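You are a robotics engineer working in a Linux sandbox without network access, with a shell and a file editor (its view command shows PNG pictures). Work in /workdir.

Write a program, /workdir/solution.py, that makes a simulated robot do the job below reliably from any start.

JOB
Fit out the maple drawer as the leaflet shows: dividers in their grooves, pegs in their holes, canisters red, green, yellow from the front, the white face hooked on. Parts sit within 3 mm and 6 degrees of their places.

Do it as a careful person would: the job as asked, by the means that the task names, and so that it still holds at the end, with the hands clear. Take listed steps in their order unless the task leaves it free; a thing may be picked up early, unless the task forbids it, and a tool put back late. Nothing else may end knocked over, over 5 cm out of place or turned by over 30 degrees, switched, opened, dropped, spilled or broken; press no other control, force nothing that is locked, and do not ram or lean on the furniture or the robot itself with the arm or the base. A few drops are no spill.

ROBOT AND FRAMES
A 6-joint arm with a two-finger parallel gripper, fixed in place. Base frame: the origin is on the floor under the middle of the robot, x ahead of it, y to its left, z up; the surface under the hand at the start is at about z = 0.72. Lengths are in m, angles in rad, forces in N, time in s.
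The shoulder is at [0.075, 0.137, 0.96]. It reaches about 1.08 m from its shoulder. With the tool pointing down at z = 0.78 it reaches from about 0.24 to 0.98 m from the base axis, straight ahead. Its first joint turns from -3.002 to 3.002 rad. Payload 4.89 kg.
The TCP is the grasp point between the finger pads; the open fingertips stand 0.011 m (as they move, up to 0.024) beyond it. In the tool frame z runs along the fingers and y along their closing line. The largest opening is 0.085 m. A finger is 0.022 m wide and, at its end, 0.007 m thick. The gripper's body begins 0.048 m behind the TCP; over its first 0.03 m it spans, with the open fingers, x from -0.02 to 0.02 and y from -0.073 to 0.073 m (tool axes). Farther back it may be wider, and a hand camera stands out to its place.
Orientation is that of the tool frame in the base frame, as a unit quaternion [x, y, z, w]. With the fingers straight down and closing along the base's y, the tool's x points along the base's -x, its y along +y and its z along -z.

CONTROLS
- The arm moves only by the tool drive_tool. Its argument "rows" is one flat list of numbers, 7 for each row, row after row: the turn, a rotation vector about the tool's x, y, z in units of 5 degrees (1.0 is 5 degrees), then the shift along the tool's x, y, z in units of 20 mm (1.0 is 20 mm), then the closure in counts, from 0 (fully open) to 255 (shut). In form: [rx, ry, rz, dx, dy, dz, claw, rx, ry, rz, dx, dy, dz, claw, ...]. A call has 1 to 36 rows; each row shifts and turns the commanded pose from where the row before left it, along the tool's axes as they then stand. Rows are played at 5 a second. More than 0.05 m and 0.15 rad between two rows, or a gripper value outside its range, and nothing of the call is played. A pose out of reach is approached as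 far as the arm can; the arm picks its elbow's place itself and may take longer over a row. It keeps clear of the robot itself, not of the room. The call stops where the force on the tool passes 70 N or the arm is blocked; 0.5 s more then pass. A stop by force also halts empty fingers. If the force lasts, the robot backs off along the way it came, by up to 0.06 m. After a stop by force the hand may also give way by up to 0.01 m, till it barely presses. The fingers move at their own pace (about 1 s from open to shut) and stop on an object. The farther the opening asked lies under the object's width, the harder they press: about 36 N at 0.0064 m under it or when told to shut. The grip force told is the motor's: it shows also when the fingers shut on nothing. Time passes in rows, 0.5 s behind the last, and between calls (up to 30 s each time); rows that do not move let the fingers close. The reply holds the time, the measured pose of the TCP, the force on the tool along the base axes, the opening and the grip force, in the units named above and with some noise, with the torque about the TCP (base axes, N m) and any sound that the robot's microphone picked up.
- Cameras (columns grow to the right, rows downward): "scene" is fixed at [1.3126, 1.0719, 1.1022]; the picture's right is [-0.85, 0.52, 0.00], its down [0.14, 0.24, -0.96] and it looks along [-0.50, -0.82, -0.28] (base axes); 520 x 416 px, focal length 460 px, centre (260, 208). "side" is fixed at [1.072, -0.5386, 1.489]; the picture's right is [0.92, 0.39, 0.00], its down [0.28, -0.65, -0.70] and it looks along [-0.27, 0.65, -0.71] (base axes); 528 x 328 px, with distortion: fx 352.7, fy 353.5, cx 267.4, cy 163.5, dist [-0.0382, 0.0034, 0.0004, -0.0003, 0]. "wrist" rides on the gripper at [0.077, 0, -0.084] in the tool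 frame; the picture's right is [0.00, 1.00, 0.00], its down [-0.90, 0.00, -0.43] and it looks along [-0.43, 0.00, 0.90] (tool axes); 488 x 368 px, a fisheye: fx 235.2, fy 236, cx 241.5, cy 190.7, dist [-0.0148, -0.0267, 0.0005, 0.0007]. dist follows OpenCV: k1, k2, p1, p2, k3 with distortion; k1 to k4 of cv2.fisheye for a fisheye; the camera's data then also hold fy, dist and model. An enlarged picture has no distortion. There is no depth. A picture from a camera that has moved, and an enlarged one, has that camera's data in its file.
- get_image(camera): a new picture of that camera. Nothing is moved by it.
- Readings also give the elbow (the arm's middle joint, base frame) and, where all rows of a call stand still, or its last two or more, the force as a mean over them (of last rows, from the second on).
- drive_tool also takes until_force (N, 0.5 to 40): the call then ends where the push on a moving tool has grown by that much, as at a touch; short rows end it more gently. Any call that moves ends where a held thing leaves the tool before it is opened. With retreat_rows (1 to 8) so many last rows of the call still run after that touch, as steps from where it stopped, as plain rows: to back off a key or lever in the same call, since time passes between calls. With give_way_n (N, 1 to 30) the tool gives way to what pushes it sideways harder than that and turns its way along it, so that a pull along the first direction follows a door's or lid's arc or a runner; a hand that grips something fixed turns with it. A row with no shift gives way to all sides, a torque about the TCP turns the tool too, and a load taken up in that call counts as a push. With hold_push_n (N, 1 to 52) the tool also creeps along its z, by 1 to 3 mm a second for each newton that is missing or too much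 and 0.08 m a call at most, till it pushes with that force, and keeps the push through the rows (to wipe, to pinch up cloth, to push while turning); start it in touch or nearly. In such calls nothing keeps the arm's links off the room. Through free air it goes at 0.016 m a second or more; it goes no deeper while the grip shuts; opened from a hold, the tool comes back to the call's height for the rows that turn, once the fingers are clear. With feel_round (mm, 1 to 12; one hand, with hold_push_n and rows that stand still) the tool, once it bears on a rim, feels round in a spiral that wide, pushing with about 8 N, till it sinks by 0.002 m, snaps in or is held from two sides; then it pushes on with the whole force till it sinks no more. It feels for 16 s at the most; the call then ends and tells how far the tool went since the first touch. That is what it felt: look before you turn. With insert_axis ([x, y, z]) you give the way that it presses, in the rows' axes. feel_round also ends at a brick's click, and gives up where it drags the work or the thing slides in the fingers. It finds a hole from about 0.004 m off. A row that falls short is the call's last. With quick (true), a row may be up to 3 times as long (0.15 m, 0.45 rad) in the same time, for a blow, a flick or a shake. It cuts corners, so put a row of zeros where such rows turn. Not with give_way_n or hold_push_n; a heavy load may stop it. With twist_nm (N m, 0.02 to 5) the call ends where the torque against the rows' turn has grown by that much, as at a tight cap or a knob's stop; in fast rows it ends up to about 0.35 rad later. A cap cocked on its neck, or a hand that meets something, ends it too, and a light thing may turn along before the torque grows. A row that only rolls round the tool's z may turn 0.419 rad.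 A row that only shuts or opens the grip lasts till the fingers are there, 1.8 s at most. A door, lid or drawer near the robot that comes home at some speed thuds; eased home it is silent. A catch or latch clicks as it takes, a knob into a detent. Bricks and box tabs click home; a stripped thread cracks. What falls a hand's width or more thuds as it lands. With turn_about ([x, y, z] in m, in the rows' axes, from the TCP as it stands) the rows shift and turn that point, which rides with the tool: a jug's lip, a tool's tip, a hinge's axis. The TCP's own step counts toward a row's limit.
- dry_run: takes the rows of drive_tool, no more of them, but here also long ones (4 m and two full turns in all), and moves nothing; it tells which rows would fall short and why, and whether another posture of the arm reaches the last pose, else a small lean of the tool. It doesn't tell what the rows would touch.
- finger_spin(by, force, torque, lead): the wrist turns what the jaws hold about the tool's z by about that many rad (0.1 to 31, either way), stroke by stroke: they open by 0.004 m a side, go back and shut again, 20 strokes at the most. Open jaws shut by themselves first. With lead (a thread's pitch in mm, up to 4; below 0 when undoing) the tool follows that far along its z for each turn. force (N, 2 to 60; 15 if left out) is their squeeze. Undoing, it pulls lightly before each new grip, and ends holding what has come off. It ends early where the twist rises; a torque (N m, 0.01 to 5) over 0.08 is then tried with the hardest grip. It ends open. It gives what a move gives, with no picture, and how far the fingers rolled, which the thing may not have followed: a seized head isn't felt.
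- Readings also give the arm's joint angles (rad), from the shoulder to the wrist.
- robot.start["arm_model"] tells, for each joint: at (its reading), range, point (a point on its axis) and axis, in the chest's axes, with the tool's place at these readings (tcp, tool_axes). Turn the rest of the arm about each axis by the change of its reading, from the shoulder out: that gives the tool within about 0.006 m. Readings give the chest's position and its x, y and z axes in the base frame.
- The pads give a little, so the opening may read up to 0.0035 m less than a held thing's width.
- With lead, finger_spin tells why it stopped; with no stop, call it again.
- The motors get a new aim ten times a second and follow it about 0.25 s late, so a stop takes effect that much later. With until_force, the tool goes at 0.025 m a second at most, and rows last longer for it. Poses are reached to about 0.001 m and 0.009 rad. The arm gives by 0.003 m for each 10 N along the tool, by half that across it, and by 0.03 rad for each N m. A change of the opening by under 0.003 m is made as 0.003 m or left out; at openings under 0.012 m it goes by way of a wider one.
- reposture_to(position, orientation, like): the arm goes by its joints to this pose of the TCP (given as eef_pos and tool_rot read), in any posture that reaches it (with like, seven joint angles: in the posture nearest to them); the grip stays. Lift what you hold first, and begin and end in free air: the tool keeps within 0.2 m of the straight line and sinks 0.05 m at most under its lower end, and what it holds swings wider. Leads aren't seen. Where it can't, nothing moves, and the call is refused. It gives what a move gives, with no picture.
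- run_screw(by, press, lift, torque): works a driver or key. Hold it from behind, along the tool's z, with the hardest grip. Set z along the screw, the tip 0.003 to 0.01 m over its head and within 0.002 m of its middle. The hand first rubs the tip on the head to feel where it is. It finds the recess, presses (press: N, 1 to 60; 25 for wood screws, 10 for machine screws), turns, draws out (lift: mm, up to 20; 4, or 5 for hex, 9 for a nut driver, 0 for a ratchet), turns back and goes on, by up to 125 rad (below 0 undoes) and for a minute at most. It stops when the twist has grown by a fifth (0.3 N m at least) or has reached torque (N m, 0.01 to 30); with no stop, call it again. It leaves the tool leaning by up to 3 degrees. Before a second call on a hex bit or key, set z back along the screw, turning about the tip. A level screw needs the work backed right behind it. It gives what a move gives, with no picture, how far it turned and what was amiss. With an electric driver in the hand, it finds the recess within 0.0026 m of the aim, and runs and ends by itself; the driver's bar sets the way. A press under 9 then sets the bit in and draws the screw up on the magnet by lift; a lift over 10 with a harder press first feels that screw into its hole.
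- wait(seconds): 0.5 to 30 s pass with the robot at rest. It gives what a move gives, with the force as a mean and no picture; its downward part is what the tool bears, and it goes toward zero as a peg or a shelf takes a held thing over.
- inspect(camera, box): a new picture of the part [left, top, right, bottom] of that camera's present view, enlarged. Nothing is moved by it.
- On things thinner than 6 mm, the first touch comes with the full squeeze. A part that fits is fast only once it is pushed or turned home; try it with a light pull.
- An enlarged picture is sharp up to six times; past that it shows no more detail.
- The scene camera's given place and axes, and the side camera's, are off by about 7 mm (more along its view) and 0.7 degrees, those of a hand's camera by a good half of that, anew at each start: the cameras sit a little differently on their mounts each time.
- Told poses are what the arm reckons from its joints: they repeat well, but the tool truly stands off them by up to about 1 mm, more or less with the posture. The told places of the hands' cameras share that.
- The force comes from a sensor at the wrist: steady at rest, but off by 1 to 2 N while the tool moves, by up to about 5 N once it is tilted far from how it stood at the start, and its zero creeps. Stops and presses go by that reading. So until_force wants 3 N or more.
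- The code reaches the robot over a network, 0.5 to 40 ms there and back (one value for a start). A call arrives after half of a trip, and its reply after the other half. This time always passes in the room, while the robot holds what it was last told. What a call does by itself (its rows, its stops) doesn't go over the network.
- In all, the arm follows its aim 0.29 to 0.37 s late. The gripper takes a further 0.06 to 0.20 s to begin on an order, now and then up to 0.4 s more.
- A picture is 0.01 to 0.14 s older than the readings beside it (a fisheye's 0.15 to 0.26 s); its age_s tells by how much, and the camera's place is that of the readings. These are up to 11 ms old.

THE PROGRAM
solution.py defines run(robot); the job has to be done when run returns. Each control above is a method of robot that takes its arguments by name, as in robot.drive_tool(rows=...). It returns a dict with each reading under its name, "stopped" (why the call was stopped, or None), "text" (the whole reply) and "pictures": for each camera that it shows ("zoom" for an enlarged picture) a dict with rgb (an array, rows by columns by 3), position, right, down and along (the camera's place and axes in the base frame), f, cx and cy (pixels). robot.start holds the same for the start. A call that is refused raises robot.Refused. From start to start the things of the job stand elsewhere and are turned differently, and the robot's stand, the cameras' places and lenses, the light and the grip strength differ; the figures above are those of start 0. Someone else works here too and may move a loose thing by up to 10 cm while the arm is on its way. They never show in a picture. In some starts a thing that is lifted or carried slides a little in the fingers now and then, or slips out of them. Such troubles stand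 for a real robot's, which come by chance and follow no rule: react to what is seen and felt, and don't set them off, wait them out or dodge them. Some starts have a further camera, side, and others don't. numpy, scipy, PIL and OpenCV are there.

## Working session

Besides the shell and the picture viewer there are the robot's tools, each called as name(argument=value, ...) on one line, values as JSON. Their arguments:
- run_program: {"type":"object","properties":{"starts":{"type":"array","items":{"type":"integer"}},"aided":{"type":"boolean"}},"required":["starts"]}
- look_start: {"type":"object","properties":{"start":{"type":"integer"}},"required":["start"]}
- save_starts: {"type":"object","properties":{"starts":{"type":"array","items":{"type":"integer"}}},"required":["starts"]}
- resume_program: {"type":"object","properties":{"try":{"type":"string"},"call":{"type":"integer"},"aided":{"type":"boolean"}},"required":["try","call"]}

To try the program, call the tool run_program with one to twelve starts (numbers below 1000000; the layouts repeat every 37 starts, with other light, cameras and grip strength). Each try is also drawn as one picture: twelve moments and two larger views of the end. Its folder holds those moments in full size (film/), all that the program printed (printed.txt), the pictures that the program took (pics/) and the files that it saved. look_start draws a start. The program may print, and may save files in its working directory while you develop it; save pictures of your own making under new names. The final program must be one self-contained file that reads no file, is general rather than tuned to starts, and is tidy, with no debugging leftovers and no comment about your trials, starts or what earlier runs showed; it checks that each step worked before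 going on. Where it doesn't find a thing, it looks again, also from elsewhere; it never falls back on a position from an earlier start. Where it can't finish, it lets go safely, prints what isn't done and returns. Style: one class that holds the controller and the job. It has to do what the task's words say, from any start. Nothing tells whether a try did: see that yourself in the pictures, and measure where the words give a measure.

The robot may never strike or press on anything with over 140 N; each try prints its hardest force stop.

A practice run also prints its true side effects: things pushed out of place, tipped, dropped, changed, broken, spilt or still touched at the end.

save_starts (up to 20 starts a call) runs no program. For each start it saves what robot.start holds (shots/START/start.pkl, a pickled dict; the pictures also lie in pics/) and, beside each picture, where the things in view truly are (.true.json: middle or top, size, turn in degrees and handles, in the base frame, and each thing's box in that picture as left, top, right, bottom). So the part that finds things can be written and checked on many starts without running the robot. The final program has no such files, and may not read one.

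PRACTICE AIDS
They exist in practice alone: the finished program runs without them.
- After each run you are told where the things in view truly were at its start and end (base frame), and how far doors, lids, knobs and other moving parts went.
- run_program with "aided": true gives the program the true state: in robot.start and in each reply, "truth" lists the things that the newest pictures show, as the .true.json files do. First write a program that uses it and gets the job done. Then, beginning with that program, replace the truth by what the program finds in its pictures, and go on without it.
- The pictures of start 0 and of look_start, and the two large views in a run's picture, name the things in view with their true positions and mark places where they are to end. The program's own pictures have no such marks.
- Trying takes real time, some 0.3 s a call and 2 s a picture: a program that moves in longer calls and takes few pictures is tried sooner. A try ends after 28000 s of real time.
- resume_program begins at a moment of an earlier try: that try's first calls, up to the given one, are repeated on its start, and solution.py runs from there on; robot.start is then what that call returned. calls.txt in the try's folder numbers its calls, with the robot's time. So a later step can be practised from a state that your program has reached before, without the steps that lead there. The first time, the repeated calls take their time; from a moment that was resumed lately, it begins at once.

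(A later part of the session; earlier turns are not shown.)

```bash
cd /workdir && sed -n 1,420p src/b_class.py
```

```text
class DrawerFitter:
    """The robot's controller and the job."""

    LEAFLET_BOXES = ((((-2, -210, 0), (3, 210, 303)), frame(94, 0, 0, pitch=-30.4)),
                     (((-96, -170, 0), (60, 170, 4)), frame()),
                     (((-96, -115, 0), (-20, 115, 170)), frame()))
    DRAWER_BOXES = (((-112, -162, 0), (-100, 162, RIM)), ((100, -162, 0), (112, 162, RIM)),
                    ((-112, -162, 0), (112, -150, RIM)), ((-112, 150, 0), (112, 162, RIM)),
                    ((-100, -150, 0), (100, 42, FLOOR)), ((-100, 42, 0), (100, 150, BOARD)))
    HOLDER_BOXES = {"divider": (((-52, -96, 0), (52, 96, 6)), ((-52, -96, 0), (-39, 96, 20)), ((39, -96, 0), (52, 96, 20))),
                    "peg": (((-40, -78, 0), (40, 78, 16)),),
                    "face": (((-120, -30, -6), (120, 36, 20)),)}
    TABLE_BOX = ((-2000, -2000, -100), (2000, 2000, 0))

    def __init__(self, robot):
        self.robot = robot
        start = robot.start
        self.read(start)
        self.claw = 0.0
        chest = rigid(1000 * np.array(start["chest position"]), np.array(start["chest axes"]).T)
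        arm = start["arm_model"]
        self.base = carried(chest, 1000 * np.array(arm["point"][0]))
        self.fisheye = start["pictures"]["wrist"]
        tool = rigid(self.tool[:3, 3], chest[:3, :3] @ np.array(arm["tool_axes"]).T)
        self.mount = inv(tool) @ self.camera_pose(self.fisheye)
        self.aim, self.readings = tool, 1
        self.lens = np.eye(4)
        self.drawer = self.leaflet = self.leaflet_home = None
        self.drawer_model, self.leaflet_model = drawer_shape(), leaflet_shape()
        self.holders = {}
        self.held = self.grasp = None
        self.skews, self.ground = [], []
        self.list_parts()

    def list_parts(self):
        """The parts in the leaflet's order.

        A part's place is its pose in the drawer, its slot the one in its holder,
        and its ledge one in which it can stand on the drawer's rim.
        """
        def part(name, kind, model, size, place, slot=None, ledge=None):
            body = ((-size[0] / 2, -size[1] / 2, 0), (size[0] / 2, size[1] / 2, size[2]))
            return SimpleNamespace(name=name, kind=kind, model=model, size=size, body=body, place=place,
                                   slot=slot, ledge=ledge, pose=None, last_seen=None, done=False)

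        def divider(name, length, notches, place, slot):
            ledge = frame(0, -156, RIM) if length > 200 else frame(-106, -85, RIM, 90)
            return part(name, "divider", divider_shape(length, notches), (length, 8, 45), place,
                        frame(0, 80 - 40 * slot, 6), ledge)

        self.dividers = [
            divider("long notched divider", 207, SHORT_GROOVES, frame(0, LONG_GROOVES[0], FLOOR), 1),
            divider("first plain divider", 207, (), frame(0, LONG_GROOVES[1], FLOOR), 0),
            divider("second plain divider", 207, (), frame(0, LONG_GROOVES[2], FLOOR), 2),
            divider("back short divider", 122, (), frame(SHORT_GROOVES[0], -92.45, FLOOR, 90), 3),
            divider("front short divider", 122, (), frame(SHORT_GROOVES[1], -92.45, FLOOR, 90), 4)]
        slots = [frame(x, y, 5.2) for x, y in product((-24, 24), (55, 0, -55))]
        self.pegs = [part(f"peg {number}", "peg", peg_shape(), (16, 16, 66), frame(x, y, BOARD - 11), slot)
                     for number, ((x, y), slot) in enumerate(zip(HOLES[::-1], slots), 1)]
        self.canisters = [part(f"{colour} canister", "canister", canister_shape(colour), (64, 52, 68),
                               frame(x, sum(LONG_GROOVES[1:]) / 2, FLOOR))
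                          for colour, x in CANISTER_PLACES.items()]
        self.face = part("white face", "face", face_shape(), (340, 18, 90), frame(121.3, 0, 2.5, -90),
                         ledge=frame(34, 0, RIM, -90))
        self.parts = self.dividers + self.pegs + self.canisters + [self.face]

    # ---------------------------------------------------------------- moving

    def read(self, reply):
        self.tool = rigid(1000 * np.array(reply["eef_pos"]), Rotation.from_quat(reply["tool_rot"]).as_matrix())
        self.force = np.array(reply.get("mean force", reply["contact_force"]))
        self.torque = np.array(reply["torque"])
        self.opening = 1000 * reply["gripper_width"]
        self.stopped = reply["stopped"]

    def play(self, rows, **options):
        """Plays rows. Tells whether they ran to their end, and raises if the held thing is gone."""
        for first in range(0, len(rows), 36):
            flat = [float(value) for row in rows[first:first + 36] for value in row]
            self.read(self.robot.drive_tool(rows=flat, **options))
            if self.stopped:
                self.aim, self.readings = self.tool, 0
            if self.held and ("left the tool" in (self.stopped or "") or self.opening < 4):
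                lost, self.held = self.held, None
                lost.pose, lost.last_seen = None, self.tool @ inv(self.grasp)
                raise RuntimeError(f"the {lost.name} slipped out of the fingers")
            if self.stopped:
                return False
        return True

    def drive(self, poses, pace=42.0, still=0, **options):
        """Moves through the poses in straight lines, by at most pace mm a row."""
        rows = []
        for pose in poses:
            distance, angle = apart(self.aim, pose)
            for step in between(self.aim, pose, max(1, int(np.ceil(max(distance / pace, angle / 7.5))))):
                change, self.aim = inv(self.aim) @ step, step
                turn = Rotation.from_matrix(change[:3, :3]).as_rotvec(degrees=True)
                rows.append([*turn / 5, *change[:3, 3] / 20, self.claw])
        return self.play(rows + [[0] * 6 + [self.claw]] * still, **options)

    def glide(self, poses, pace=42.0):
        """Moves to a pose in free air, where the readings tell what pose the arm is aiming at."""
        if not self.drive(poses, pace, still=2):
            raise RuntimeError(f"the arm was stopped on its way ({self.stopped})")
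        distance, angle = apart(self.aim, self.tool)
        self.readings = 1 if distance > 2 or angle > 1 else min(self.readings + 1, 5)
        self.aim = between(self.aim, self.tool, self.readings)[0]

    def press(self, force, rows, **options):
        """Pushes along the fingers with that force."""
        finished = self.drive([], still=rows, hold_push_n=force, **options)
        if finished:
            self.aim = self.aim @ frame(z=(inv(self.aim) @ self.tool)[2, 3] + 0.45 * force)
        return finished

    def aim_fingers(self, opening):
        self.claw = float(np.clip((85.3 - opening) / 0.335, 0, 255))

    def set_fingers(self, opening):
        self.aim_fingers(opening)
        self.play([[0] * 6 + [self.claw]])

    def things(self, but=None):
        """What is known to stand on the table besides the leaflet, as (box, pose)."""
        return self.loose_things(but) + self.fixtures()

    def loose_things(self, but):
        return [(part.body, part.pose) for part in self.parts
                if part.pose is not None and part is not self.held and part is not but]

    def fixtures(self):
        found = [(box, pose) for kind, pose in self.holders.items() for box in self.HOLDER_BOXES[kind]]
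        return found + [(box, self.drawer) for box in self.DRAWER_BOXES if self.drawer is not None]

    def obstacles(self, but=None):
        return self.things(but) + self.leaflet_obstacles() + [(self.TABLE_BOX, frame(z=TABLE))]

    def leaflet_obstacles(self):
        if self.leaflet is None:
            return []
        return [(box, self.leaflet @ pose) for box, pose in self.LEAFLET_BOXES]

    def load(self):
        return moved_beads(inv(self.grasp), box_beads(self.held.body))

    def hand(self):
        """The hand and what it holds, as spheres in the tool frame."""
        if self.held:
            return np.r_[hand_beads(self.opening + 4), self.load()]
        return np.r_[hand_beads(85.3 - 0.335 * self.claw), hand_beads(self.opening)]

    def room(self, tool, hand, obstacles):
        """How much room the hand and the arm have at a pose, in mm; far below zero out of reach."""
        arm = arm_beads(self.base, tool)
        if arm is None:
            return -1000.0
        return min(gap(arm, self.leaflet_obstacles()) - 8, gap(moved_beads(tool, hand), obstacles))

    def bearing(self, pose):
        return float(np.degrees(np.arctan2(*(pose[:3, 3] - self.base)[1::-1])))

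    def within_reach(self, pose):
        """The pose, drawn toward the robot as far as the arm needs it."""
        inward = np.r_[self.base[:2] - pose[:2, 3], 0]
        for distance in range(0, 400, 10):
            nearer = shifted(pose, *distance * inward / np.linalg.norm(inward))
            arm = arm_beads(self.base, nearer)
            if arm is not None and gap(arm, self.leaflet_obstacles()) > 25:
                return nearer
        return pose

    def route(self, start, goal):
        """Poses that lead from start to goal, clear of everything; None if none are found.

        Where it can, it leaves room for the held thing to sag in the fingers.
        """
        hand, obstacles = self.hand(), self.obstacles()
        needed = min(10.0, self.room(start, hand, obstacles) - 1, self.room(goal, hand, obstacles) - 1)

        def raised(pose, height):
            return self.within_reach(shifted(pose, z=max(height - pose[2, 3], 0)))

        def is_clear(poses, sag):
            for one, other in zip([start] + poses, poses):
                distance, angle = apart(one, other)
                for step in between(one, other, int(max(distance / 12, angle / 4)) + 1):
                    under_way = sag and min(np.hypot(*(step - end)[:2, 3]) for end in (start, goal)) > 15
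                    if under_way and gap(moved_beads(shifted(step, z=-sag), load), obstacles) < 0:
                        return False
                    if self.room(step, hand, obstacles) < needed:
                        return False
            return True

        def options():
            yield [goal]
            lowest = min(start[2, 3], goal[2, 3])
            for height in lowest + np.array([25, 45, 65, 90, 115, 145, 190, 280]):
                first, last = raised(start, height), raised(goal, height)
                yield from ([first, goal], [last, goal], [first, last, goal])
            hub = frame(*(start if self.drawer is None else self.drawer)[:2, 3]) @ DOWN
            for height in (930, 1000, 1100):
                yield [raised(start, height), raised(hub, height), raised(goal, height), goal]

        if arm_beads(self.base, goal) is None:
            return None
        needed, sags = max(needed, -5.0), [0]
        if self.held:
            load = self.load()
            sags.insert(0, 22 + 2.2 * abs(self.grasp[0, 3]) * (self.held.kind == "divider"))
        return next((poses for sag in sags for poses in options() if is_clear(poses, sag)), None)

    def travel(self, goal):
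        path = self.route(self.aim, goal)
        if path is None:
            raise RuntimeError("there is no clear way for the arm")
        self.glide(path)

    # --------------------------------------------------------------- looking

    @staticmethod
    def camera_pose(picture):
        axes = np.column_stack([picture["right"], picture["down"], picture["along"]])
        return rigid(1000 * np.array(picture["position"]), axes)

    def look(self, points):
        """An enlarged picture from the wrist that takes in these points."""
        eye = self.fisheye
        centre, size = np.array([eye["cx"], eye["cy"]]), np.array(eye["rgb"].shape[1::-1])
        angles = np.linspace(1e-6, 1.4, 300)
        radii = eye["f"] * angles * (1 + eye["dist"][0] * angles ** 2 + eye["dist"][1] * angles ** 4)

        def bent(flat, source, target):
            length = np.linalg.norm(flat, axis=1, keepdims=True) + 1e-9
            return flat / length * np.interp(length, source, target)

        seen = carried(inv(self.tool @ self.mount @ self.lens), points)
        flat = np.clip(seen[:, :2] / np.maximum(seen[:, 2:], 10), -1.5, 1.5)
        low, high = flat.min(0), flat.max(0)
        wanted = bent(np.array(corners((low, high))), np.tan(angles), radii) + centre
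        first, last = np.sort(wanted, 0)[1:3]
        for margin in range(0, 200, 3):
            box = np.array([np.clip(first - margin, 0, size - 24), np.clip(last + margin, 24, size)]).round()
            shown = bent(np.array(corners(box)) - centre, radii, np.tan(angles))
            middle, half = (shown.min(0) + shown.max(0)) / 2, np.ptp(shown, axis=0).max() / 2
            if (box[1] - box[0] >= 24).all() and (middle - half <= low).all() and (middle + half >= high).all():
                break
        picture = self.robot.inspect(camera="wrist", box=[int(side) for side in box.ravel()])["pictures"]["zoom"]
        told = self.camera_pose(picture)
        self.tool = told @ inv(self.mount)
        return SimpleNamespace(
            image=cv2.GaussianBlur(picture["rgb"].astype(np.float32), (0, 0), 0.6), focal=picture["f"],
            centre=np.array([picture["cx"], picture["cy"]]) - 0.5, told=told, camera=told @ self.lens,
            tool=self.tool, opening=self.opening + (5 if self.held and self.held.kind != "peg" else 0))

    def look_round(self, pose, x, y, z):
        """A picture of a box that stands on this pose."""
        return self.look(carried(pose, corners(((-x, -y, 0), (x, y, z)))))

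    def view_from(self, target, distance, yaw=0.0, tilt=0.0):
        """Takes the camera to that distance from a point, with the open fingers out of the way."""
        eye = self.mount[:3, 3] + distance * np.array([-np.sin(0.22), 0, np.cos(0.22)])
        turned = frame(yaw=yaw, pitch=-tilt) @ DOWN
        if not self.held:
            self.aim_fingers(85)
        self.travel(self.within_reach(shifted(turned, *(np.asarray(target) - carried(turned, eye)))))

    def blockers(self, seen):
        """What may hide parts of the thing that is looked at."""
        found = []
        for part in self.parts:
            if part is not seen and (part.done or part is self.held):
                boxes = [part.body, *part.model.boxes]
                found.append((np.array(boxes) + [[-1.5], [1.5]], self.pose_of(part)))
        return found if seen is None else found + [(self.drawer_model.boxes, self.drawer)]

    def pose_of(self, part):
        return self.tool @ inv(self.grasp) if part is self.held else part.pose

    # ------------------------------------------------------------- the survey

    def survey(self):
        """Finds the drawer and the leaflet, and with the drawer, how the camera sits on the wrist."""
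        self.drive([shifted(self.aim, z=max(0, TABLE + 460 - self.aim[2, 3]))])
        for x, y in ((640, 150), (640, -150), (560, 400), (480, 100)):
            self.travel(frame(x, y, TABLE + 540, pitch=12) @ DOWN)
            below = frame(x + 110, y, TABLE)
            view = self.look_round(below, 300, 330, 0)
            score, pose = scan(view, self.drawer_model, below, 240, 180)[0]
            found = fit([view], self.drawer_model, pose, (10, 10, 10, 0.5, 0.5, 2), reaches=(6, 4, 2, 1))
            if found.quality > 0.65:
                break
        else:
            raise RuntimeError("the drawer was not found")
        self.drawer = frame(*pose[:2, 3], TABLE, heading(found.pose))
        views = [self.look_round(self.drawer, 130, 180, RIM)]
        self.leaflet = self.drawer @ frame(-330, -10)
        overview = self.look_at_leaflet()
        self.find_leaflet(overview)
        middle, ahead = carried(self.drawer, (0, 0, RIM)), heading(self.drawer)
        for distance, yaw, tilt in ((250, 80, -6), (230, 0, -14), (250, -80, -6)):
            self.view_from(middle, distance, ahead + yaw, tilt)
            views.append(self.look_round(self.drawer, 116, 166, RIM))
        self.calibrate(views)
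        overview.camera = overview.told @ self.lens
        if not self.find_leaflet(overview):
            self.search_leaflet()
        self.leaflet_home = self.leaflet
        self.ground += [carried(self.leaflet, (-60, 0, 0)), self.drawer[:3, 3]]
        for part in (self.face, self.pegs[0], self.dividers[0]):
            self.locate(part)

    def calibrate(self, views):
        marks, seen = np.array(corners(((-100, -150, BOARD), (100, 150, RIM)))), []
        for view in views:
            pose = scan(view, self.drawer_model, self.drawer, 25, 3, count=1)[0][1]
            found = fit([view], self.drawer_model, pose, (8, 8, 8, 1, 1, 1), reaches=(8, 5, 3, 1.5, 0.7))
            if found.quality > 0.6:
                seen.append((view, carried(inv(view.camera) @ found.pose, marks)))
        if len(seen) < 3:
            raise RuntimeError("the drawer was not seen clearly")

        def misses(values):
            drawer = carried(self.drawer @ frame(*values[:2], yaw=values[2]), marks)
            errors = [carried(view.told @ twist(values[3:]), points) - drawer for view, points in seen]
            return np.r_[np.ravel(errors), values[3:] / np.repeat([4, 0.007], 3)]

        values = least_squares(misses, np.zeros(9), x_scale=[1] * 6 + [0.002] * 3).x
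        for view in views:
            view.camera = view.told @ twist(values[3:])
        found = fit([view for view, _ in seen], self.drawer_model, self.drawer @ frame(*values[:2], yaw=values[2]),
                    (3, 3, 0.3, 0.03, 0.03, 0.5), reaches=(2, 1, 0.5, 0.5), lens_spread=(2, 2, 2, 0.2, 0.2, 0.2))
        if found.quality < 0.6:
            raise RuntimeError("the views of the drawer don't agree")
        self.drawer, self.lens = found.pose, twist(values[3:]) @ found.lens

    def track_drawer(self):
        """Notes where the drawer shows from here: it is loose, and gives way to a push."""
        view = self.look(carried(self.tool, corners(((0, -115, 60), (150, 115, 60)))))
        found = fit([view], self.drawer_model, self.drawer, (2, 2, 0, 0, 0, 0.4), reaches=(3, 1.5, 0.7, 0.5),
                    blockers=self.blockers(None))
        if found.quality < 0.6:
            self.search_drawer()
            raise RuntimeError("the drawer was not where it had been")
        self.note_drawer(found.pose)

    def search_drawer(self):
        def judge(view, found):
            fits = [fit([view], self.drawer_model, pose, (5, 5, 0, 0, 0, 2), reaches=(4, 2, 1, 0.5),
                        blockers=self.blockers(None)) for _, pose in found]
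            best = max(fits, key=lambda item: item.quality)
            return best.pose if best.quality > 0.55 else None

        self.glide([self.within_reach(shifted(self.aim, z=60))])
        pose = self.search(self.drawer_model, self.drawer, 130, 45, judge)
        if pose is None:
            raise RuntimeError("the drawer was not found")
        self.note_drawer(pose)

    def note_drawer(self, pose):
        for part in self.parts:
            if part.done:
                part.pose = pose @ inv(self.drawer) @ part.pose
        self.drawer = pose

    def look_at_leaflet(self):
        outline = corners(((-150, -320, 0), (130, 320, 0))) + corners(((-110, -320, 265), (0, 320, 265)))
        return self.look(carried(self.leaflet, outline))

    def find_leaflet(self, view):
        """Tells whether the leaflet shows clearly in this picture, and notes its likeliest pose."""
        options, spread = [], (10, 10, 0.3, 0.05, 0.05, 3)
        for _, pose in scan(view, self.leaflet_model, self.leaflet, 150, 25):
            pose = fit([view], self.leaflet_model, pose, spread, reaches=(8, 4)).pose
            pose = slide([view], self.leaflet_model, pose, 1, 90)
            options.append(fit([view], self.leaflet_model, pose, spread, reaches=(8, 4, 2)))
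        best = max(options, key=lambda found: found.quality)
        if best.quality > 0.25:
            self.leaflet = levelled(best.pose)
        return best.quality > 0.5

    def search_leaflet(self):
        self.aim_fingers(85)
        for x, y in ((220, 0), (270, 70), (240, -70)):
            self.travel(self.within_reach(self.leaflet @ frame(x, y, 520, pitch=20) @ DOWN))
            if self.find_leaflet(self.look_at_leaflet()):
                return
        raise RuntimeError("the leaflet was not found")

    # ------------------------------------------------------ finding the parts

    def search(self, model, around, reach, turns, judge):
        """Looks for a thing near a pose, from one place after another, till judge accepts a find."""
        for distance, yaw, x, y in ((330, 0, 0, 0), (280, 50, 30, 60), (280, -50, -30, -60), (420, 0, -80, 0)):
            self.view_from(carried(around, (x, y, 60)), distance, self.bearing(around) + yaw)
            view = self.look_round(around, reach + 60, reach + 60, 0)
            found = judge(view, scan(view, model, around, reach, turns))
            if found is not None:
                return found
        return None

    def find_in_holder(self, part):
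        """Finds the rack or the block by the parts that still stand in it."""
        parts = [other for other in self.parts if other.kind == part.kind and other.slot is not None]
        box = (x0, y0, _), (x1, y1, top) = self.HOLDER_BOXES[part.kind][0]
        edges = rectangle(x0, x1, y0, y1, top) if part.kind == "peg" else []
        model = joined([(other.model, other.slot) for other in parts], *edges)
        around = self.holders.get(part.kind, self.drawer @ frame(40 if part.kind == "divider" else -150, -350))
        pose = self.search(model, around, 130, 90, lambda _, found: found[0][1] if found[0][0] > 0.25 else None)
        if pose is None:
            raise RuntimeError(f"the {part.name} was not found")
        self.holders[part.kind] = pose
        self.ground += list(carried(pose, corners(box)))
        for other in parts:
            other.pose = pose @ other.slot

    def measure(self, view, part, pose, spread=(5, 5, 0.2, 0.05, 0.05, 4)):
        """Fits a part that stands about at that pose."""
```

```bash
cd /workdir && sed -n 420,914p src/b_class.py
```

```text
        """Fits a part that stands about at that pose."""
        blockers = self.blockers(part)
        if part.kind in ("divider", "face"):
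            pose = fit([view], part.model, pose, spread, reaches=(3, 1.5), blockers=blockers).pose
            pose = slide([view], part.model, pose, 0, 20, blockers)
        return fit([view], part.model, pose, spread, reaches=(3, 2, 1, 0.5), blockers=blockers)

    def find_loose(self, part):
        """Finds a canister or the face, and notes where the others of them stand."""
        def best_in(view, thing, found):
            if found[0][0] < 0.2:
                return None
            fits = [(score, self.measure(view, thing, pose)) for score, pose in found]
            score, best = max(fits, key=lambda item: item[0] * item[1].quality)
            return best.pose if best.quality > 0.45 else None

        def stand(thing):
            return shifted(around, z=6 if thing is self.face else 0)

        def judge(view, found):
            for other in self.canisters + [self.face]:
                if other is not part and not other.done:
                    pose = best_in(view, other, scan(view, other.model, stand(other), 230, 90))
                    if pose is not None:
                        self.note(other, pose)
            if found[0][0] < 0.2:
                return None
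            near = self.look_round(found[0][1], part.size[0] / 2 + 25, part.size[1] / 2 + 35, part.size[2])
            return best_in(near, part, scan(near, part.model, found[0][1], 25, 180 if part is self.face else 90))

        around = self.drawer @ frame(-40, 330)
        pose = self.search(part.model, stand(part), 230, 90, judge)
        if pose is None:
            raise RuntimeError(f"the {part.name} was not found")
        self.note(part, pose)

    def note(self, part, pose):
        part.pose = levelled(pose)
        self.ground.append(pose[:3, 3])
        if part is self.face:
            self.holders["face"] = part.pose

    def locate(self, part):
        if part.last_seen is not None:
            for yaw, tilt in ((0, -28), (70, 8), (0, 8), (-70, 8)):
                self.view_from((*part.last_seen[:2, 3], TABLE + 30), 300, self.bearing(part.last_seen) + yaw, tilt)
                self.look_round(frame(*part.last_seen[:2, 3], TABLE), 170, 170, 60)
            raise ValueError("lost")
        if part.slot is not None:
            self.find_in_holder(part)
        else:
            self.find_loose(part)

    # ------------------------------------------------------- taking them up

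    def grips(self, part):
        """Ways to hold a part for putting it in: (cost, tool pose in its frame, opening)."""
        top = part.size[2]
        if part.kind == "divider":
            offsets = (0, -14) if len(part.model.creases) > 2 else (0, -15, -30) if part.size[0] > 200 else (-22,)
            return [(tilt + (2 * rise - x) / 8,
                     grip_at(x - 12 * np.sin(np.radians(tilt)), top - 4 + rise + tilt / 4, tilt), 20)
                    for x, tilt, rise in product(offsets, (0, 5, 10, 15), (0, 5, 10, 14, 17))]
        if part.kind == "peg":
            return [(abs(yaw) / 30, grip_at(0, top - 3, 0, yaw - heading(part.pose)), 32)
                    for yaw in (0, 30, -30, 60, -60)]
        if part.kind == "face":
            return [(tilt, grip_at(-12 * np.sin(np.radians(tilt)), top + tilt / 5, tilt), 40) for tilt in (0, 5, 10)]
        return [(abs(tilt) + abs((heading(part.pose) + yaw + 180) % 360 - 180) / 30,
                 grip_at(-12 * np.sin(np.radians(tilt)), top + 0.5 + abs(tilt) / 5, tilt, yaw), 72)
                for yaw in (0, 180) for tilt in (0, 10, -10, 20, -20, 30, -30)]

    def pinches(self, part):
        """Ways to get hold of a canister that stands too far off to be gripped for putting it in."""
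        away = self.bearing(part.pose) - heading(part.pose)
        return [(tilt / 3 + abs(askew) + inset + turn / 9,
                 grip_at(-inset, part.size[2] - 9, tilt, side + askew) @ frame(yaw=turn), 85)
                for side, askew in product((0, 90, 180, 270), (0, 12, -12, 24, -24))
                if np.cos(np.radians(side + askew - away)) > 0.5
                for tilt, inset, turn in product((15, 25, 35, 43, 50), (0, 8, 15), (0, 180))]

    def hover_over(self, part, grip):
        """From where the fingers go down to a grip."""
        return shifted(part.pose @ grip @ frame(z=-30), z=16)

    def choose(self, part, grips, goal):
        """The cheapest of the grips that leaves room where the part is taken, and for which there is a goal."""
        obstacles, best = self.obstacles(but=part), None
        for cost, grip, opening in sorted(grips(part), key=lambda option: option[0]):
            if best and cost > best[0]:
                break
            hand, tool = hand_beads(opening), part.pose @ grip
            poses = [tool, shifted(tool, z=16), self.hover_over(part, grip)]
            if any(self.room(pose, hand, obstacles) < 2 for pose in poses):
                continue
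            cost += max(0, 35 - gap(arm_beads(self.base, tool), self.leaflet_obstacles())) / 2
            if (best is None or cost < best[0]) and goal(part, grip) is not None:
                best = cost, grip, opening
        return best and best[1:]

    def check_place(self, part):
        """Looks at a part from close by. Tells how far off it was thought to be, or None if it isn't there."""
        view = self.look_round(part.pose, part.size[0] / 2 + 14, part.size[1] / 2 + 14, part.size[2])
        guess = scan(view, part.model, part.pose, 12, 0 if part.kind == "peg" else 6, count=1)[0][1]
        found = max((self.measure(view, part, pose) for pose in (guess, part.pose)), key=lambda item: item.quality)
        if found.quality < 0.5:
            part.pose = None
            return None
        before = part.pose
        part.pose = frame(*found.pose[:3, 3], heading(before if part.kind == "peg" else found.pose))
        distance, angle = apart(before, part.pose)
        return max(distance, 1.5 * angle)

    def take(self, part, grips, goal):
        """Looks at a part from just above it and takes it. Tells whether it was where it was thought."""
        for _ in range(3):
            choice = self.choose(part, grips, goal)
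            if choice is None:
                raise RuntimeError(f"there is no room to grip the {part.name}")
            grip, opening = choice
            self.aim_fingers(opening)
            self.travel(self.hover_over(part, grip))
            offset = self.check_place(part)
            if offset is None:
                return False
            if offset < 6:
                break
        grip = grip @ frame(y=-np.median(self.skews or [0]))
        above = self.hover_over(part, grip)
        self.drive([above] + between(above, part.pose @ grip, 3)[:1])
        reached = self.drive([part.pose @ grip], pace=5, until_force=5)
        felt = (inv(part.pose) @ self.tool)[:3, 3] - grip[:3, 3]
        felt -= (felt @ grip[:3, 1]) * grip[:3, 1]
        grasp = frame(yaw=45 - (heading(grip @ DOWN) + 45) % 90) @ shifted(grip, *felt)
        if reached:
            self.set_fingers(0)
        if not reached or abs(self.opening + 1 - abs(grasp[:3, 1]) @ part.size) > 2.5:
            self.set_fingers(opening)
            self.drive([above])
            part.pose = None
            return False
        self.held, self.grasp, part.slot = part, grasp, None
        lift = 20 if part.kind == "canister" else 35
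        self.glide([shifted(self.aim, z=16), self.within_reach(shifted(self.aim, z=lift))], pace=22)
        return True

    # ------------------------------------------------- what is out of reach

    def bare_spots(self, part, here, grip):
        """Poses on the table, the nearest first, in which a part that is held so can be left."""
        obstacles, hand = self.obstacles(but=part), hand_beads(85)
        around = self.things(but=part) + self.leaflet_obstacles()
        (x0, y0, _), (x1, y1, _) = np.min(self.ground, 0), np.max(self.ground, 0)
        points = np.array(lattice((x0, x1, 24), (y0, y1, 48), (TABLE + 10, TABLE + 10, 1)))
        radii = np.hypot(*(points - self.base)[:, :2].T)
        points = points[(radii > 430) & (radii < 885) & (clearances(points, around) > 45)]
        body = box_beads(np.add(part.body, ((-20, -28, 0), (20, 28, 0))))
        for x, y, _ in sorted(points, key=lambda point: np.hypot(*(point - here[:3, 3])[:2])):
            swing = self.bearing(frame(x, y)) - self.bearing(here)
            for turn in (0, swing):
                spot = frame(x, y, TABLE, heading(here) + turn)
                ends = [spot @ grip, shifted(spot @ grip @ frame(z=-35), z=16)]
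                upright = [spot @ grip_at(0, part.size[2], yaw=yaw) for yaw in (0, 180)]
                if (gap(moved_beads(spot, body), around) > 0
                        and all(self.room(tool, hand, obstacles) > 6 for tool in ends)
                        and any(self.room(tool, hand, obstacles) > 10 for tool in upright)):
                    yield spot

    def free_spot(self, part, grip):
        return next(self.bare_spots(part, part.pose, grip), None)

    def set_down(self, part):
        """Stands the held part on the table, or else back where it was taken."""
        for spot in [*islice(self.bare_spots(part, self.pose_of(part), self.grasp), 0, 60, 3), part.pose]:
            path = self.route(self.aim, shifted(spot @ self.grasp, z=20))
            if path:
                self.glide(path)
                self.drive([shifted(spot @ self.grasp, z=-3)], pace=3, until_force=4)
                self.let_go(part, spot, shifted(self.aim @ frame(z=-35), z=16), opening=85)
                return
        raise RuntimeError(f"there is no place to leave the {part.name}")

    def bring_nearer(self, part):
        """Sets a canister nearer. The leaflet is moved aside first if the arm can't reach over it."""
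        if self.choose(part, self.pinches, self.free_spot) is None:
            self.move_leaflet(self.leaflet_aside(part))
        elif self.take(part, self.pinches, self.free_spot):
            self.set_down(part)

    def leaflet_path(self, goal):
        """The leaflet's way to a place: back, along the table, and forward. None if something is in it."""
        back = min(self.leaflet[0, 3], goal[0, 3])
        path = [shifted(pose, x=back - pose[0, 3]) for pose in (self.leaflet, goal)] + [goal]
        stand, things = box_beads(((-96, -210, 0), (98, 210, 6))), self.things()
        needed = min(14.0, gap(moved_beads(self.leaflet, stand), things) - 2,
                     gap(moved_beads(self.leaflet_home, stand), things) - 2)
        steps = [step for one, other in zip([self.leaflet] + path, path) for step in between(one, other, 8)]
        return path if all(gap(moved_beads(step, stand), things) > needed for step in steps) else None

    def leaflet_aside(self, part):
        """The nearest place for the leaflet that leaves the arm room to reach the part."""
        here = self.leaflet
        for along in range(160, 401, 40):
            goals = (shifted(self.leaflet_home, -back, -along) for back in range(0, 121, 10))
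            goal = next((goal for goal in goals if self.leaflet_path(goal)), None)
            if goal is not None and goal[1, 3] < here[1, 3] - 25:
                self.leaflet = shifted(goal, y=40)
                choice, self.leaflet = self.choose(part, self.pinches, self.free_spot), here
                if choice is not None and self.leaflet_grip(self.leaflet_path(goal)) is not None:
                    return goal
        raise RuntimeError(f"the {part.name} is out of reach")

    def leaflet_grip(self, path):
        """A grip on the leaflet's top edge that the arm can follow along the path."""
        steps = [step for one, other in zip([self.leaflet] + path, path) for step in between(one, other, 6)]
        for lean, y, turn in product((0, 25, -25), (0, 60, 120, -60, 170), (90, -90)):
            grip = frame(-55, y, 263, pitch=-30.4) @ frame(z=-8, roll=lean) @ frame(yaw=turn) @ DOWN
            arms = [(arm_beads(self.base, step @ grip @ frame(z=-back)), step) for step in steps for back in (0, 60)]
            if all(arm is not None and gap(arm, [(box, step @ pose) for box, pose in self.LEAFLET_BOXES]) > 25
                   for arm, step in arms):
                return grip
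        return None

    def move_leaflet(self, goal):
        """Carries the leaflet to that place, just off the table."""
        for _ in range(5):
            self.search_leaflet()
            distance, angle = apart(self.leaflet, goal)
            if distance < 20 and angle < 6:
                return
            path = self.leaflet_path(goal)
            grip = path and self.leaflet_grip(path)
            if grip is None:
                break
            self.aim_fingers(50)
            self.travel(self.leaflet @ grip @ frame(z=-60))
            self.drive([self.leaflet @ grip @ frame(z=-42)])
            if self.drive([self.leaflet @ grip], pace=5, until_force=4):
                self.set_fingers(0)
                lifted = [shifted(pose, z=4) @ grip for pose in [self.leaflet] + path]
                self.drive(lifted + [goal @ grip], pace=14, still=1)
                self.leaflet = levelled(self.tool @ inv(grip))
            self.set_fingers(50)
            self.drive([self.aim @ frame(z=-60)], pace=20)
        raise RuntimeError("the leaflet could not be moved")

    # ------------------------------------------------------- putting them in

    def stages(self, part):
        """Heights over its place at which a part has to pass something, highest first."""
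        if part.kind == "divider":
            return (RIM - FLOOR,) if part.size[0] > 200 else (RIM - FLOOR, 45, 22.5)
        return {"peg": (11,), "canister": (RIM - FLOOR - 4, 42), "face": (19,)}[part.kind]

    def over_place(self, part, way, height, out=0.0):
        """A part's pose at a height over its place. way is a turn, and a lean about the front rim."""
        turn, lean = way
        hinge = frame(106, 0, RIM, pitch=-lean) @ frame(out - 106, 0, height - RIM)
        return self.drawer @ hinge @ part.place @ frame(yaw=turn)

    def release_height(self, part, grip):
        """How high over its place the face is let go, so that the fingers stay off the rim."""
        if part is not self.face:
            return 0.0
        tips = carried(part.place @ grip, [(x, 0, 24) for x in (-11, 11)])
        return max(RIM + 2 - tips[:, 2].min(), 0.0)

    def placing(self, part, grip):
        """The way in which a part that is held so can be put in, if there is one."""
        turns = {"peg": [-heading(grip @ DOWN)], "canister": [0, 180]}.get(part.kind, [0])
        ways = [(turn, lean) for lean in (range(0, 13, 2) if part is self.face else (0,)) for turn in turns]
        ways.sort(key=lambda way: (way[1], (self.over_place(part, way, 0) @ grip)[0, 0]))
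        obstacles, hand = self.obstacles(but=part), hand_beads(part.size[1] + 8)
        for way in ways:
            out = 11 * (part is self.face)
            places = ((self.release_height(part, grip), 0), (self.stages(part)[0] + 14, out),
                      (RIM - part.place[2, 3] + 16, out))
            if all(self.room(self.over_place(part, way, *place) @ grip, hand, obstacles) > 0 for place in places):
                return way
        return None

    def level(self, part):
        """Presses the held part on the rim, which sets it level and tells how deep it is held."""
        self.travel(self.drawer @ part.ledge @ self.grasp @ frame(z=-25))
        self.track_drawer()
        stand = self.drawer @ part.ledge
        self.drive([stand @ self.grasp @ frame(z=-18)])
        free = self.force
        self.press(13, 14)
        held, pads = self.pose_of(part), frame(*self.grasp[:3, 3])
        grasp = pads @ frame(pitch=-np.degrees(np.arcsin(held[2, 0]))) @ inv(pads) @ self.grasp
        height = (self.tool @ inv(grasp))[2, 3] - stand[2, 3] + 0.5
        bore = self.force[2] - free[2] > 6 and -12 < height < 25
        if bore:
            self.grasp = shifted(grasp, z=height)
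        slack = self.grasp[2, 3] - part.size[2]
        if bore and slack > 8:
            self.grip_deeper(part, slack)
            bore = False
        self.glide([shifted(self.aim, z=20)])
        return bore

    def grip_deeper(self, part, depth):
        """Takes a new hold of a part that stands on the rim, the fingers staying close round it."""
        self.aim, self.held = self.tool, None
        self.set_fingers(part.size[1] + 6)
        self.drive([shifted(self.aim, z=-depth)], pace=5)
        self.set_fingers(0)
        self.held, self.grasp = part, shifted(self.grasp, z=-depth)

    def sight(self, part):
        """Looks at the held part and at the drawer, to tell how they stand to each other."""
        length, width, top = part.size
        held = self.pose_of(part)
        if part.ledge is not None:
            end = max(-length / 2 - 10, -137)
            points = corners(((end, -18, top), (self.grasp[0, 3], 18, top))) + [(end, 0, 0)]
        else:
            points = corners(((-length / 2 - 14, -width / 2 - 14, -8), (length / 2, width / 2 + 14, top)))
        view = self.look(carried(held, points))
        before = view.tool @ inv(self.grasp)
        if part.ledge is not None:
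            spread, pads = (3, 0.5, 0.02, 0.01, 0.01, 0.02), before @ frame(*self.grasp[:3, 3])
            pose = fit([view], part.model, before, spread, reaches=(2, 1), pivot=pads).pose
            pose = slide([view], part.model, pose, 0, 9)
        else:
            spread, pads = (0.7, 0.3, 4, 0.03, 2, 0 if part.kind == "peg" else 0.05), view.tool
            pose = slide([view], part.model, before @ frame(z=-8), 2, 12)
        found = fit([view], part.model, pose, spread, reaches=(2, 1, 0.5, 0.5), pivot=pads)
        if found.quality > 0.3:
            self.grasp = inv(found.pose) @ view.tool
            if part.kind == "divider":
                self.skews.append(-self.grasp[1, 3])
        self.track_drawer()

    def pressed(self, free):
        """Whether the held part bears on something, against the readings in free air."""
        return self.force[2] - free[2] > 2.0

    def wiggle(self, pose, radius):
        """Circles outward round a pose and comes back to it."""
        angles = np.arange(1, 8 * int(np.ceil(radius / 0.7)) + 1) * np.pi / 4
        sizes = np.minimum(radius, 0.6 + radius * angles / angles[-1])
        path = [shifted(pose, size * np.cos(angle), size * np.sin(angle)) for size, angle in zip(sizes, angles)]
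        self.drive(path + [pose], still=3)

    def put_in(self, part):
        """Lowers the held part into its place and lets go. Tells whether it went as deep as it should."""
        out = 8.0 if part is self.face else 0.0
        hover = self.stages(part)[0] + {"divider": 6, "peg": 6, "canister": 9, "face": 12}[part.kind]
        clear = max(hover, RIM - part.place[2, 3] + 14)

        def tool_at(height, out=0.0):
            return self.over_place(part, way, height, out) @ self.grasp

        for attempt in range(5):
            if part.ledge is not None and not self.level(part):
                continue
            way = self.placing(part, self.grasp)
            if way is None:
                break
            # A divider's end shows best beyond the rim, against the table.
            aside, free = frame(-34 * (part.kind == "divider")), self.force
            self.travel(self.over_place(part, way, clear, out) @ aside @ self.grasp)
            if part.ledge is not None and self.pressed(free):
                self.glide([shifted(self.aim, z=20)])
                continue
            self.sight(part)
            self.glide([tool_at(clear, out), tool_at(hover, out)])
            if clear > hover + 20:
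                self.sight(part)
            if out:
                self.drive([tool_at(hover - 3)], pace=3, still=3)
            if self.pass_stages(part, tool_at, 1.4 + 0.5 * attempt):
                lowest = self.release_height(part, self.grasp)
                self.drive([tool_at(lowest - (0 if out else 3))], pace=5, still=2, until_force=14)
                short = self.tool[2, 3] - tool_at(lowest)[2, 3]
                if short < min(self.stages(part)[-1] / 2.5, 10):
                    self.let_go(part, self.over_place(part, (way[0], 0), 0), tool_at(max(hover, 45)))
                    return abs(short) < 2
            self.glide([tool_at(hover), tool_at(clear + 10, out)], pace=12)
        self.set_down(part)
        raise RuntimeError(f"the {part.name} did not go in")

    def pass_stages(self, part, tool_at, radius):
        """Goes a little past each narrow place, and feels for the way where the part bears on an edge."""
        free = self.force
        for height in self.stages(part):
            self.drive([tool_at(height + 2.5), tool_at(height - 3)], pace=7, still=3)
            if self.pressed(free):
                self.wiggle(tool_at(height - 3), radius)
                self.drive([tool_at(height - 4.5)], still=3)
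                if self.pressed(free):
                    return False
        return True

    def let_go(self, part, pose, above, opening=None):
        self.held, part.pose = None, pose
        self.set_fingers(opening or self.opening + 9)
        self.glide([above], pace=30)

    def feel_height(self, part):
        """Presses on a part with the shut fingers. Tells how far it stands above its place."""
        top = (-22 if part in self.dividers[3:] else 0, 0, part.size[2])
        tips = grip_at(top[0], top[2] - 3)
        way = self.placing(part, tips)
        if way is None:
            raise RuntimeError(f"the {part.name} can't be felt")
        touch = rigid(carried(self.drawer @ part.place, top), (self.over_place(part, way, 0) @ tips)[:3, :3])
        self.aim_fingers(0)
        self.travel(touch @ frame(z=-48))
        self.press(8, 14)
        height = carried(self.tool, (0, 0, 24))[2] - touch[2, 3]
        self.glide([touch @ frame(z=-48)])
        return height

    def settle_face(self):
        """Eases the face to and fro till its hooks are down in their notches. Tells whether they are."""
        for reach in (2.5, 3.5, 4.5, None):
            height, above = self.feel_height(self.face), self.aim
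            if height < 2.5 or reach is None:
                return abs(height) < 2.5
            self.set_fingers(self.face.size[1] + 14)
            self.glide([above @ frame(z=36 - max(height - 6, 0))], pace=8)
            self.set_fingers(0)
            rest = shifted(self.aim, z=-4)
            self.drive([rest @ frame(x) for x in (0, reach, -reach, 0)] + [shifted(rest, z=-3)], pace=1, still=2)
            self.set_fingers(self.face.size[1] + 14)
            self.glide([above])

    # ------------------------------------------------------------- the job

    def shows_in_place(self, part):
        """Whether a picture from here shows the part where it was put."""
        view = self.look_round(part.pose, part.size[0] / 2 + 12, part.size[1] / 2 + 12, part.size[2])
        spread = (1.5, 1.5, 0.3, 0.05, 0.05, 0 if part.kind == "peg" else 1.5)
        found = fit([view], part.model, part.pose, spread, reaches=(3, 1.5, 0.7, 0.5), blockers=self.blockers(part))
        distance, angle = apart(found.pose, part.pose)
        return found.quality > 0.4 and distance < 3 and angle < 5

    def is_seated(self, part, went_deep):
        """Checks a part that was just put in: by sight, and by touch where that leaves a doubt."""
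        if part is self.face:
            return self.settle_face()
        if self.shows_in_place(part) and (went_deep or part.kind == "canister"):
            return True
        return part.kind != "canister" and abs(self.feel_height(part)) < 2

    def work_on(self, part):
        """Takes the next step that a part needs."""
        if self.held:
            part.done = self.is_seated(part, self.put_in(part))
            if not part.done:
                part.pose, part.last_seen = None, part.pose
        elif part.pose is None:
            self.locate(part)
        elif part.kind == "canister" and self.choose(part, self.grips, self.placing) is None:
            self.bring_nearer(part)
        else:
            self.take(part, self.grips, self.placing)

    def fit_part(self, part):
        troubles = 0
        for _ in range(24):
            try:
                self.work_on(part)
            except RuntimeError as trouble:
                print(f"{part.name}: {trouble}")
                troubles += 1
            if part.done or troubles > 3:
                break
        return part.done

    def tidy_up(self):
        if self.held:
            self.set_down(self.held)
        if self.leaflet_home is not None and apart(self.leaflet, self.leaflet_home)[0] > 20:
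            self.move_leaflet(self.leaflet_home)

    def run(self):
        try:
            self.survey()
            for part in self.parts:
                if not part.done and not self.fit_part(part):
                    break
            self.tidy_up()
        except RuntimeError as trouble:
            print(trouble)
        self.drive([self.within_reach(shifted(self.aim, z=100))])
        missing = [part.name for part in self.parts if not part.done]
        print("Not done: " + ", ".join(missing) if missing else "The drawer is fitted out.")


def run(robot):
    DrawerFitter(robot).run()
```

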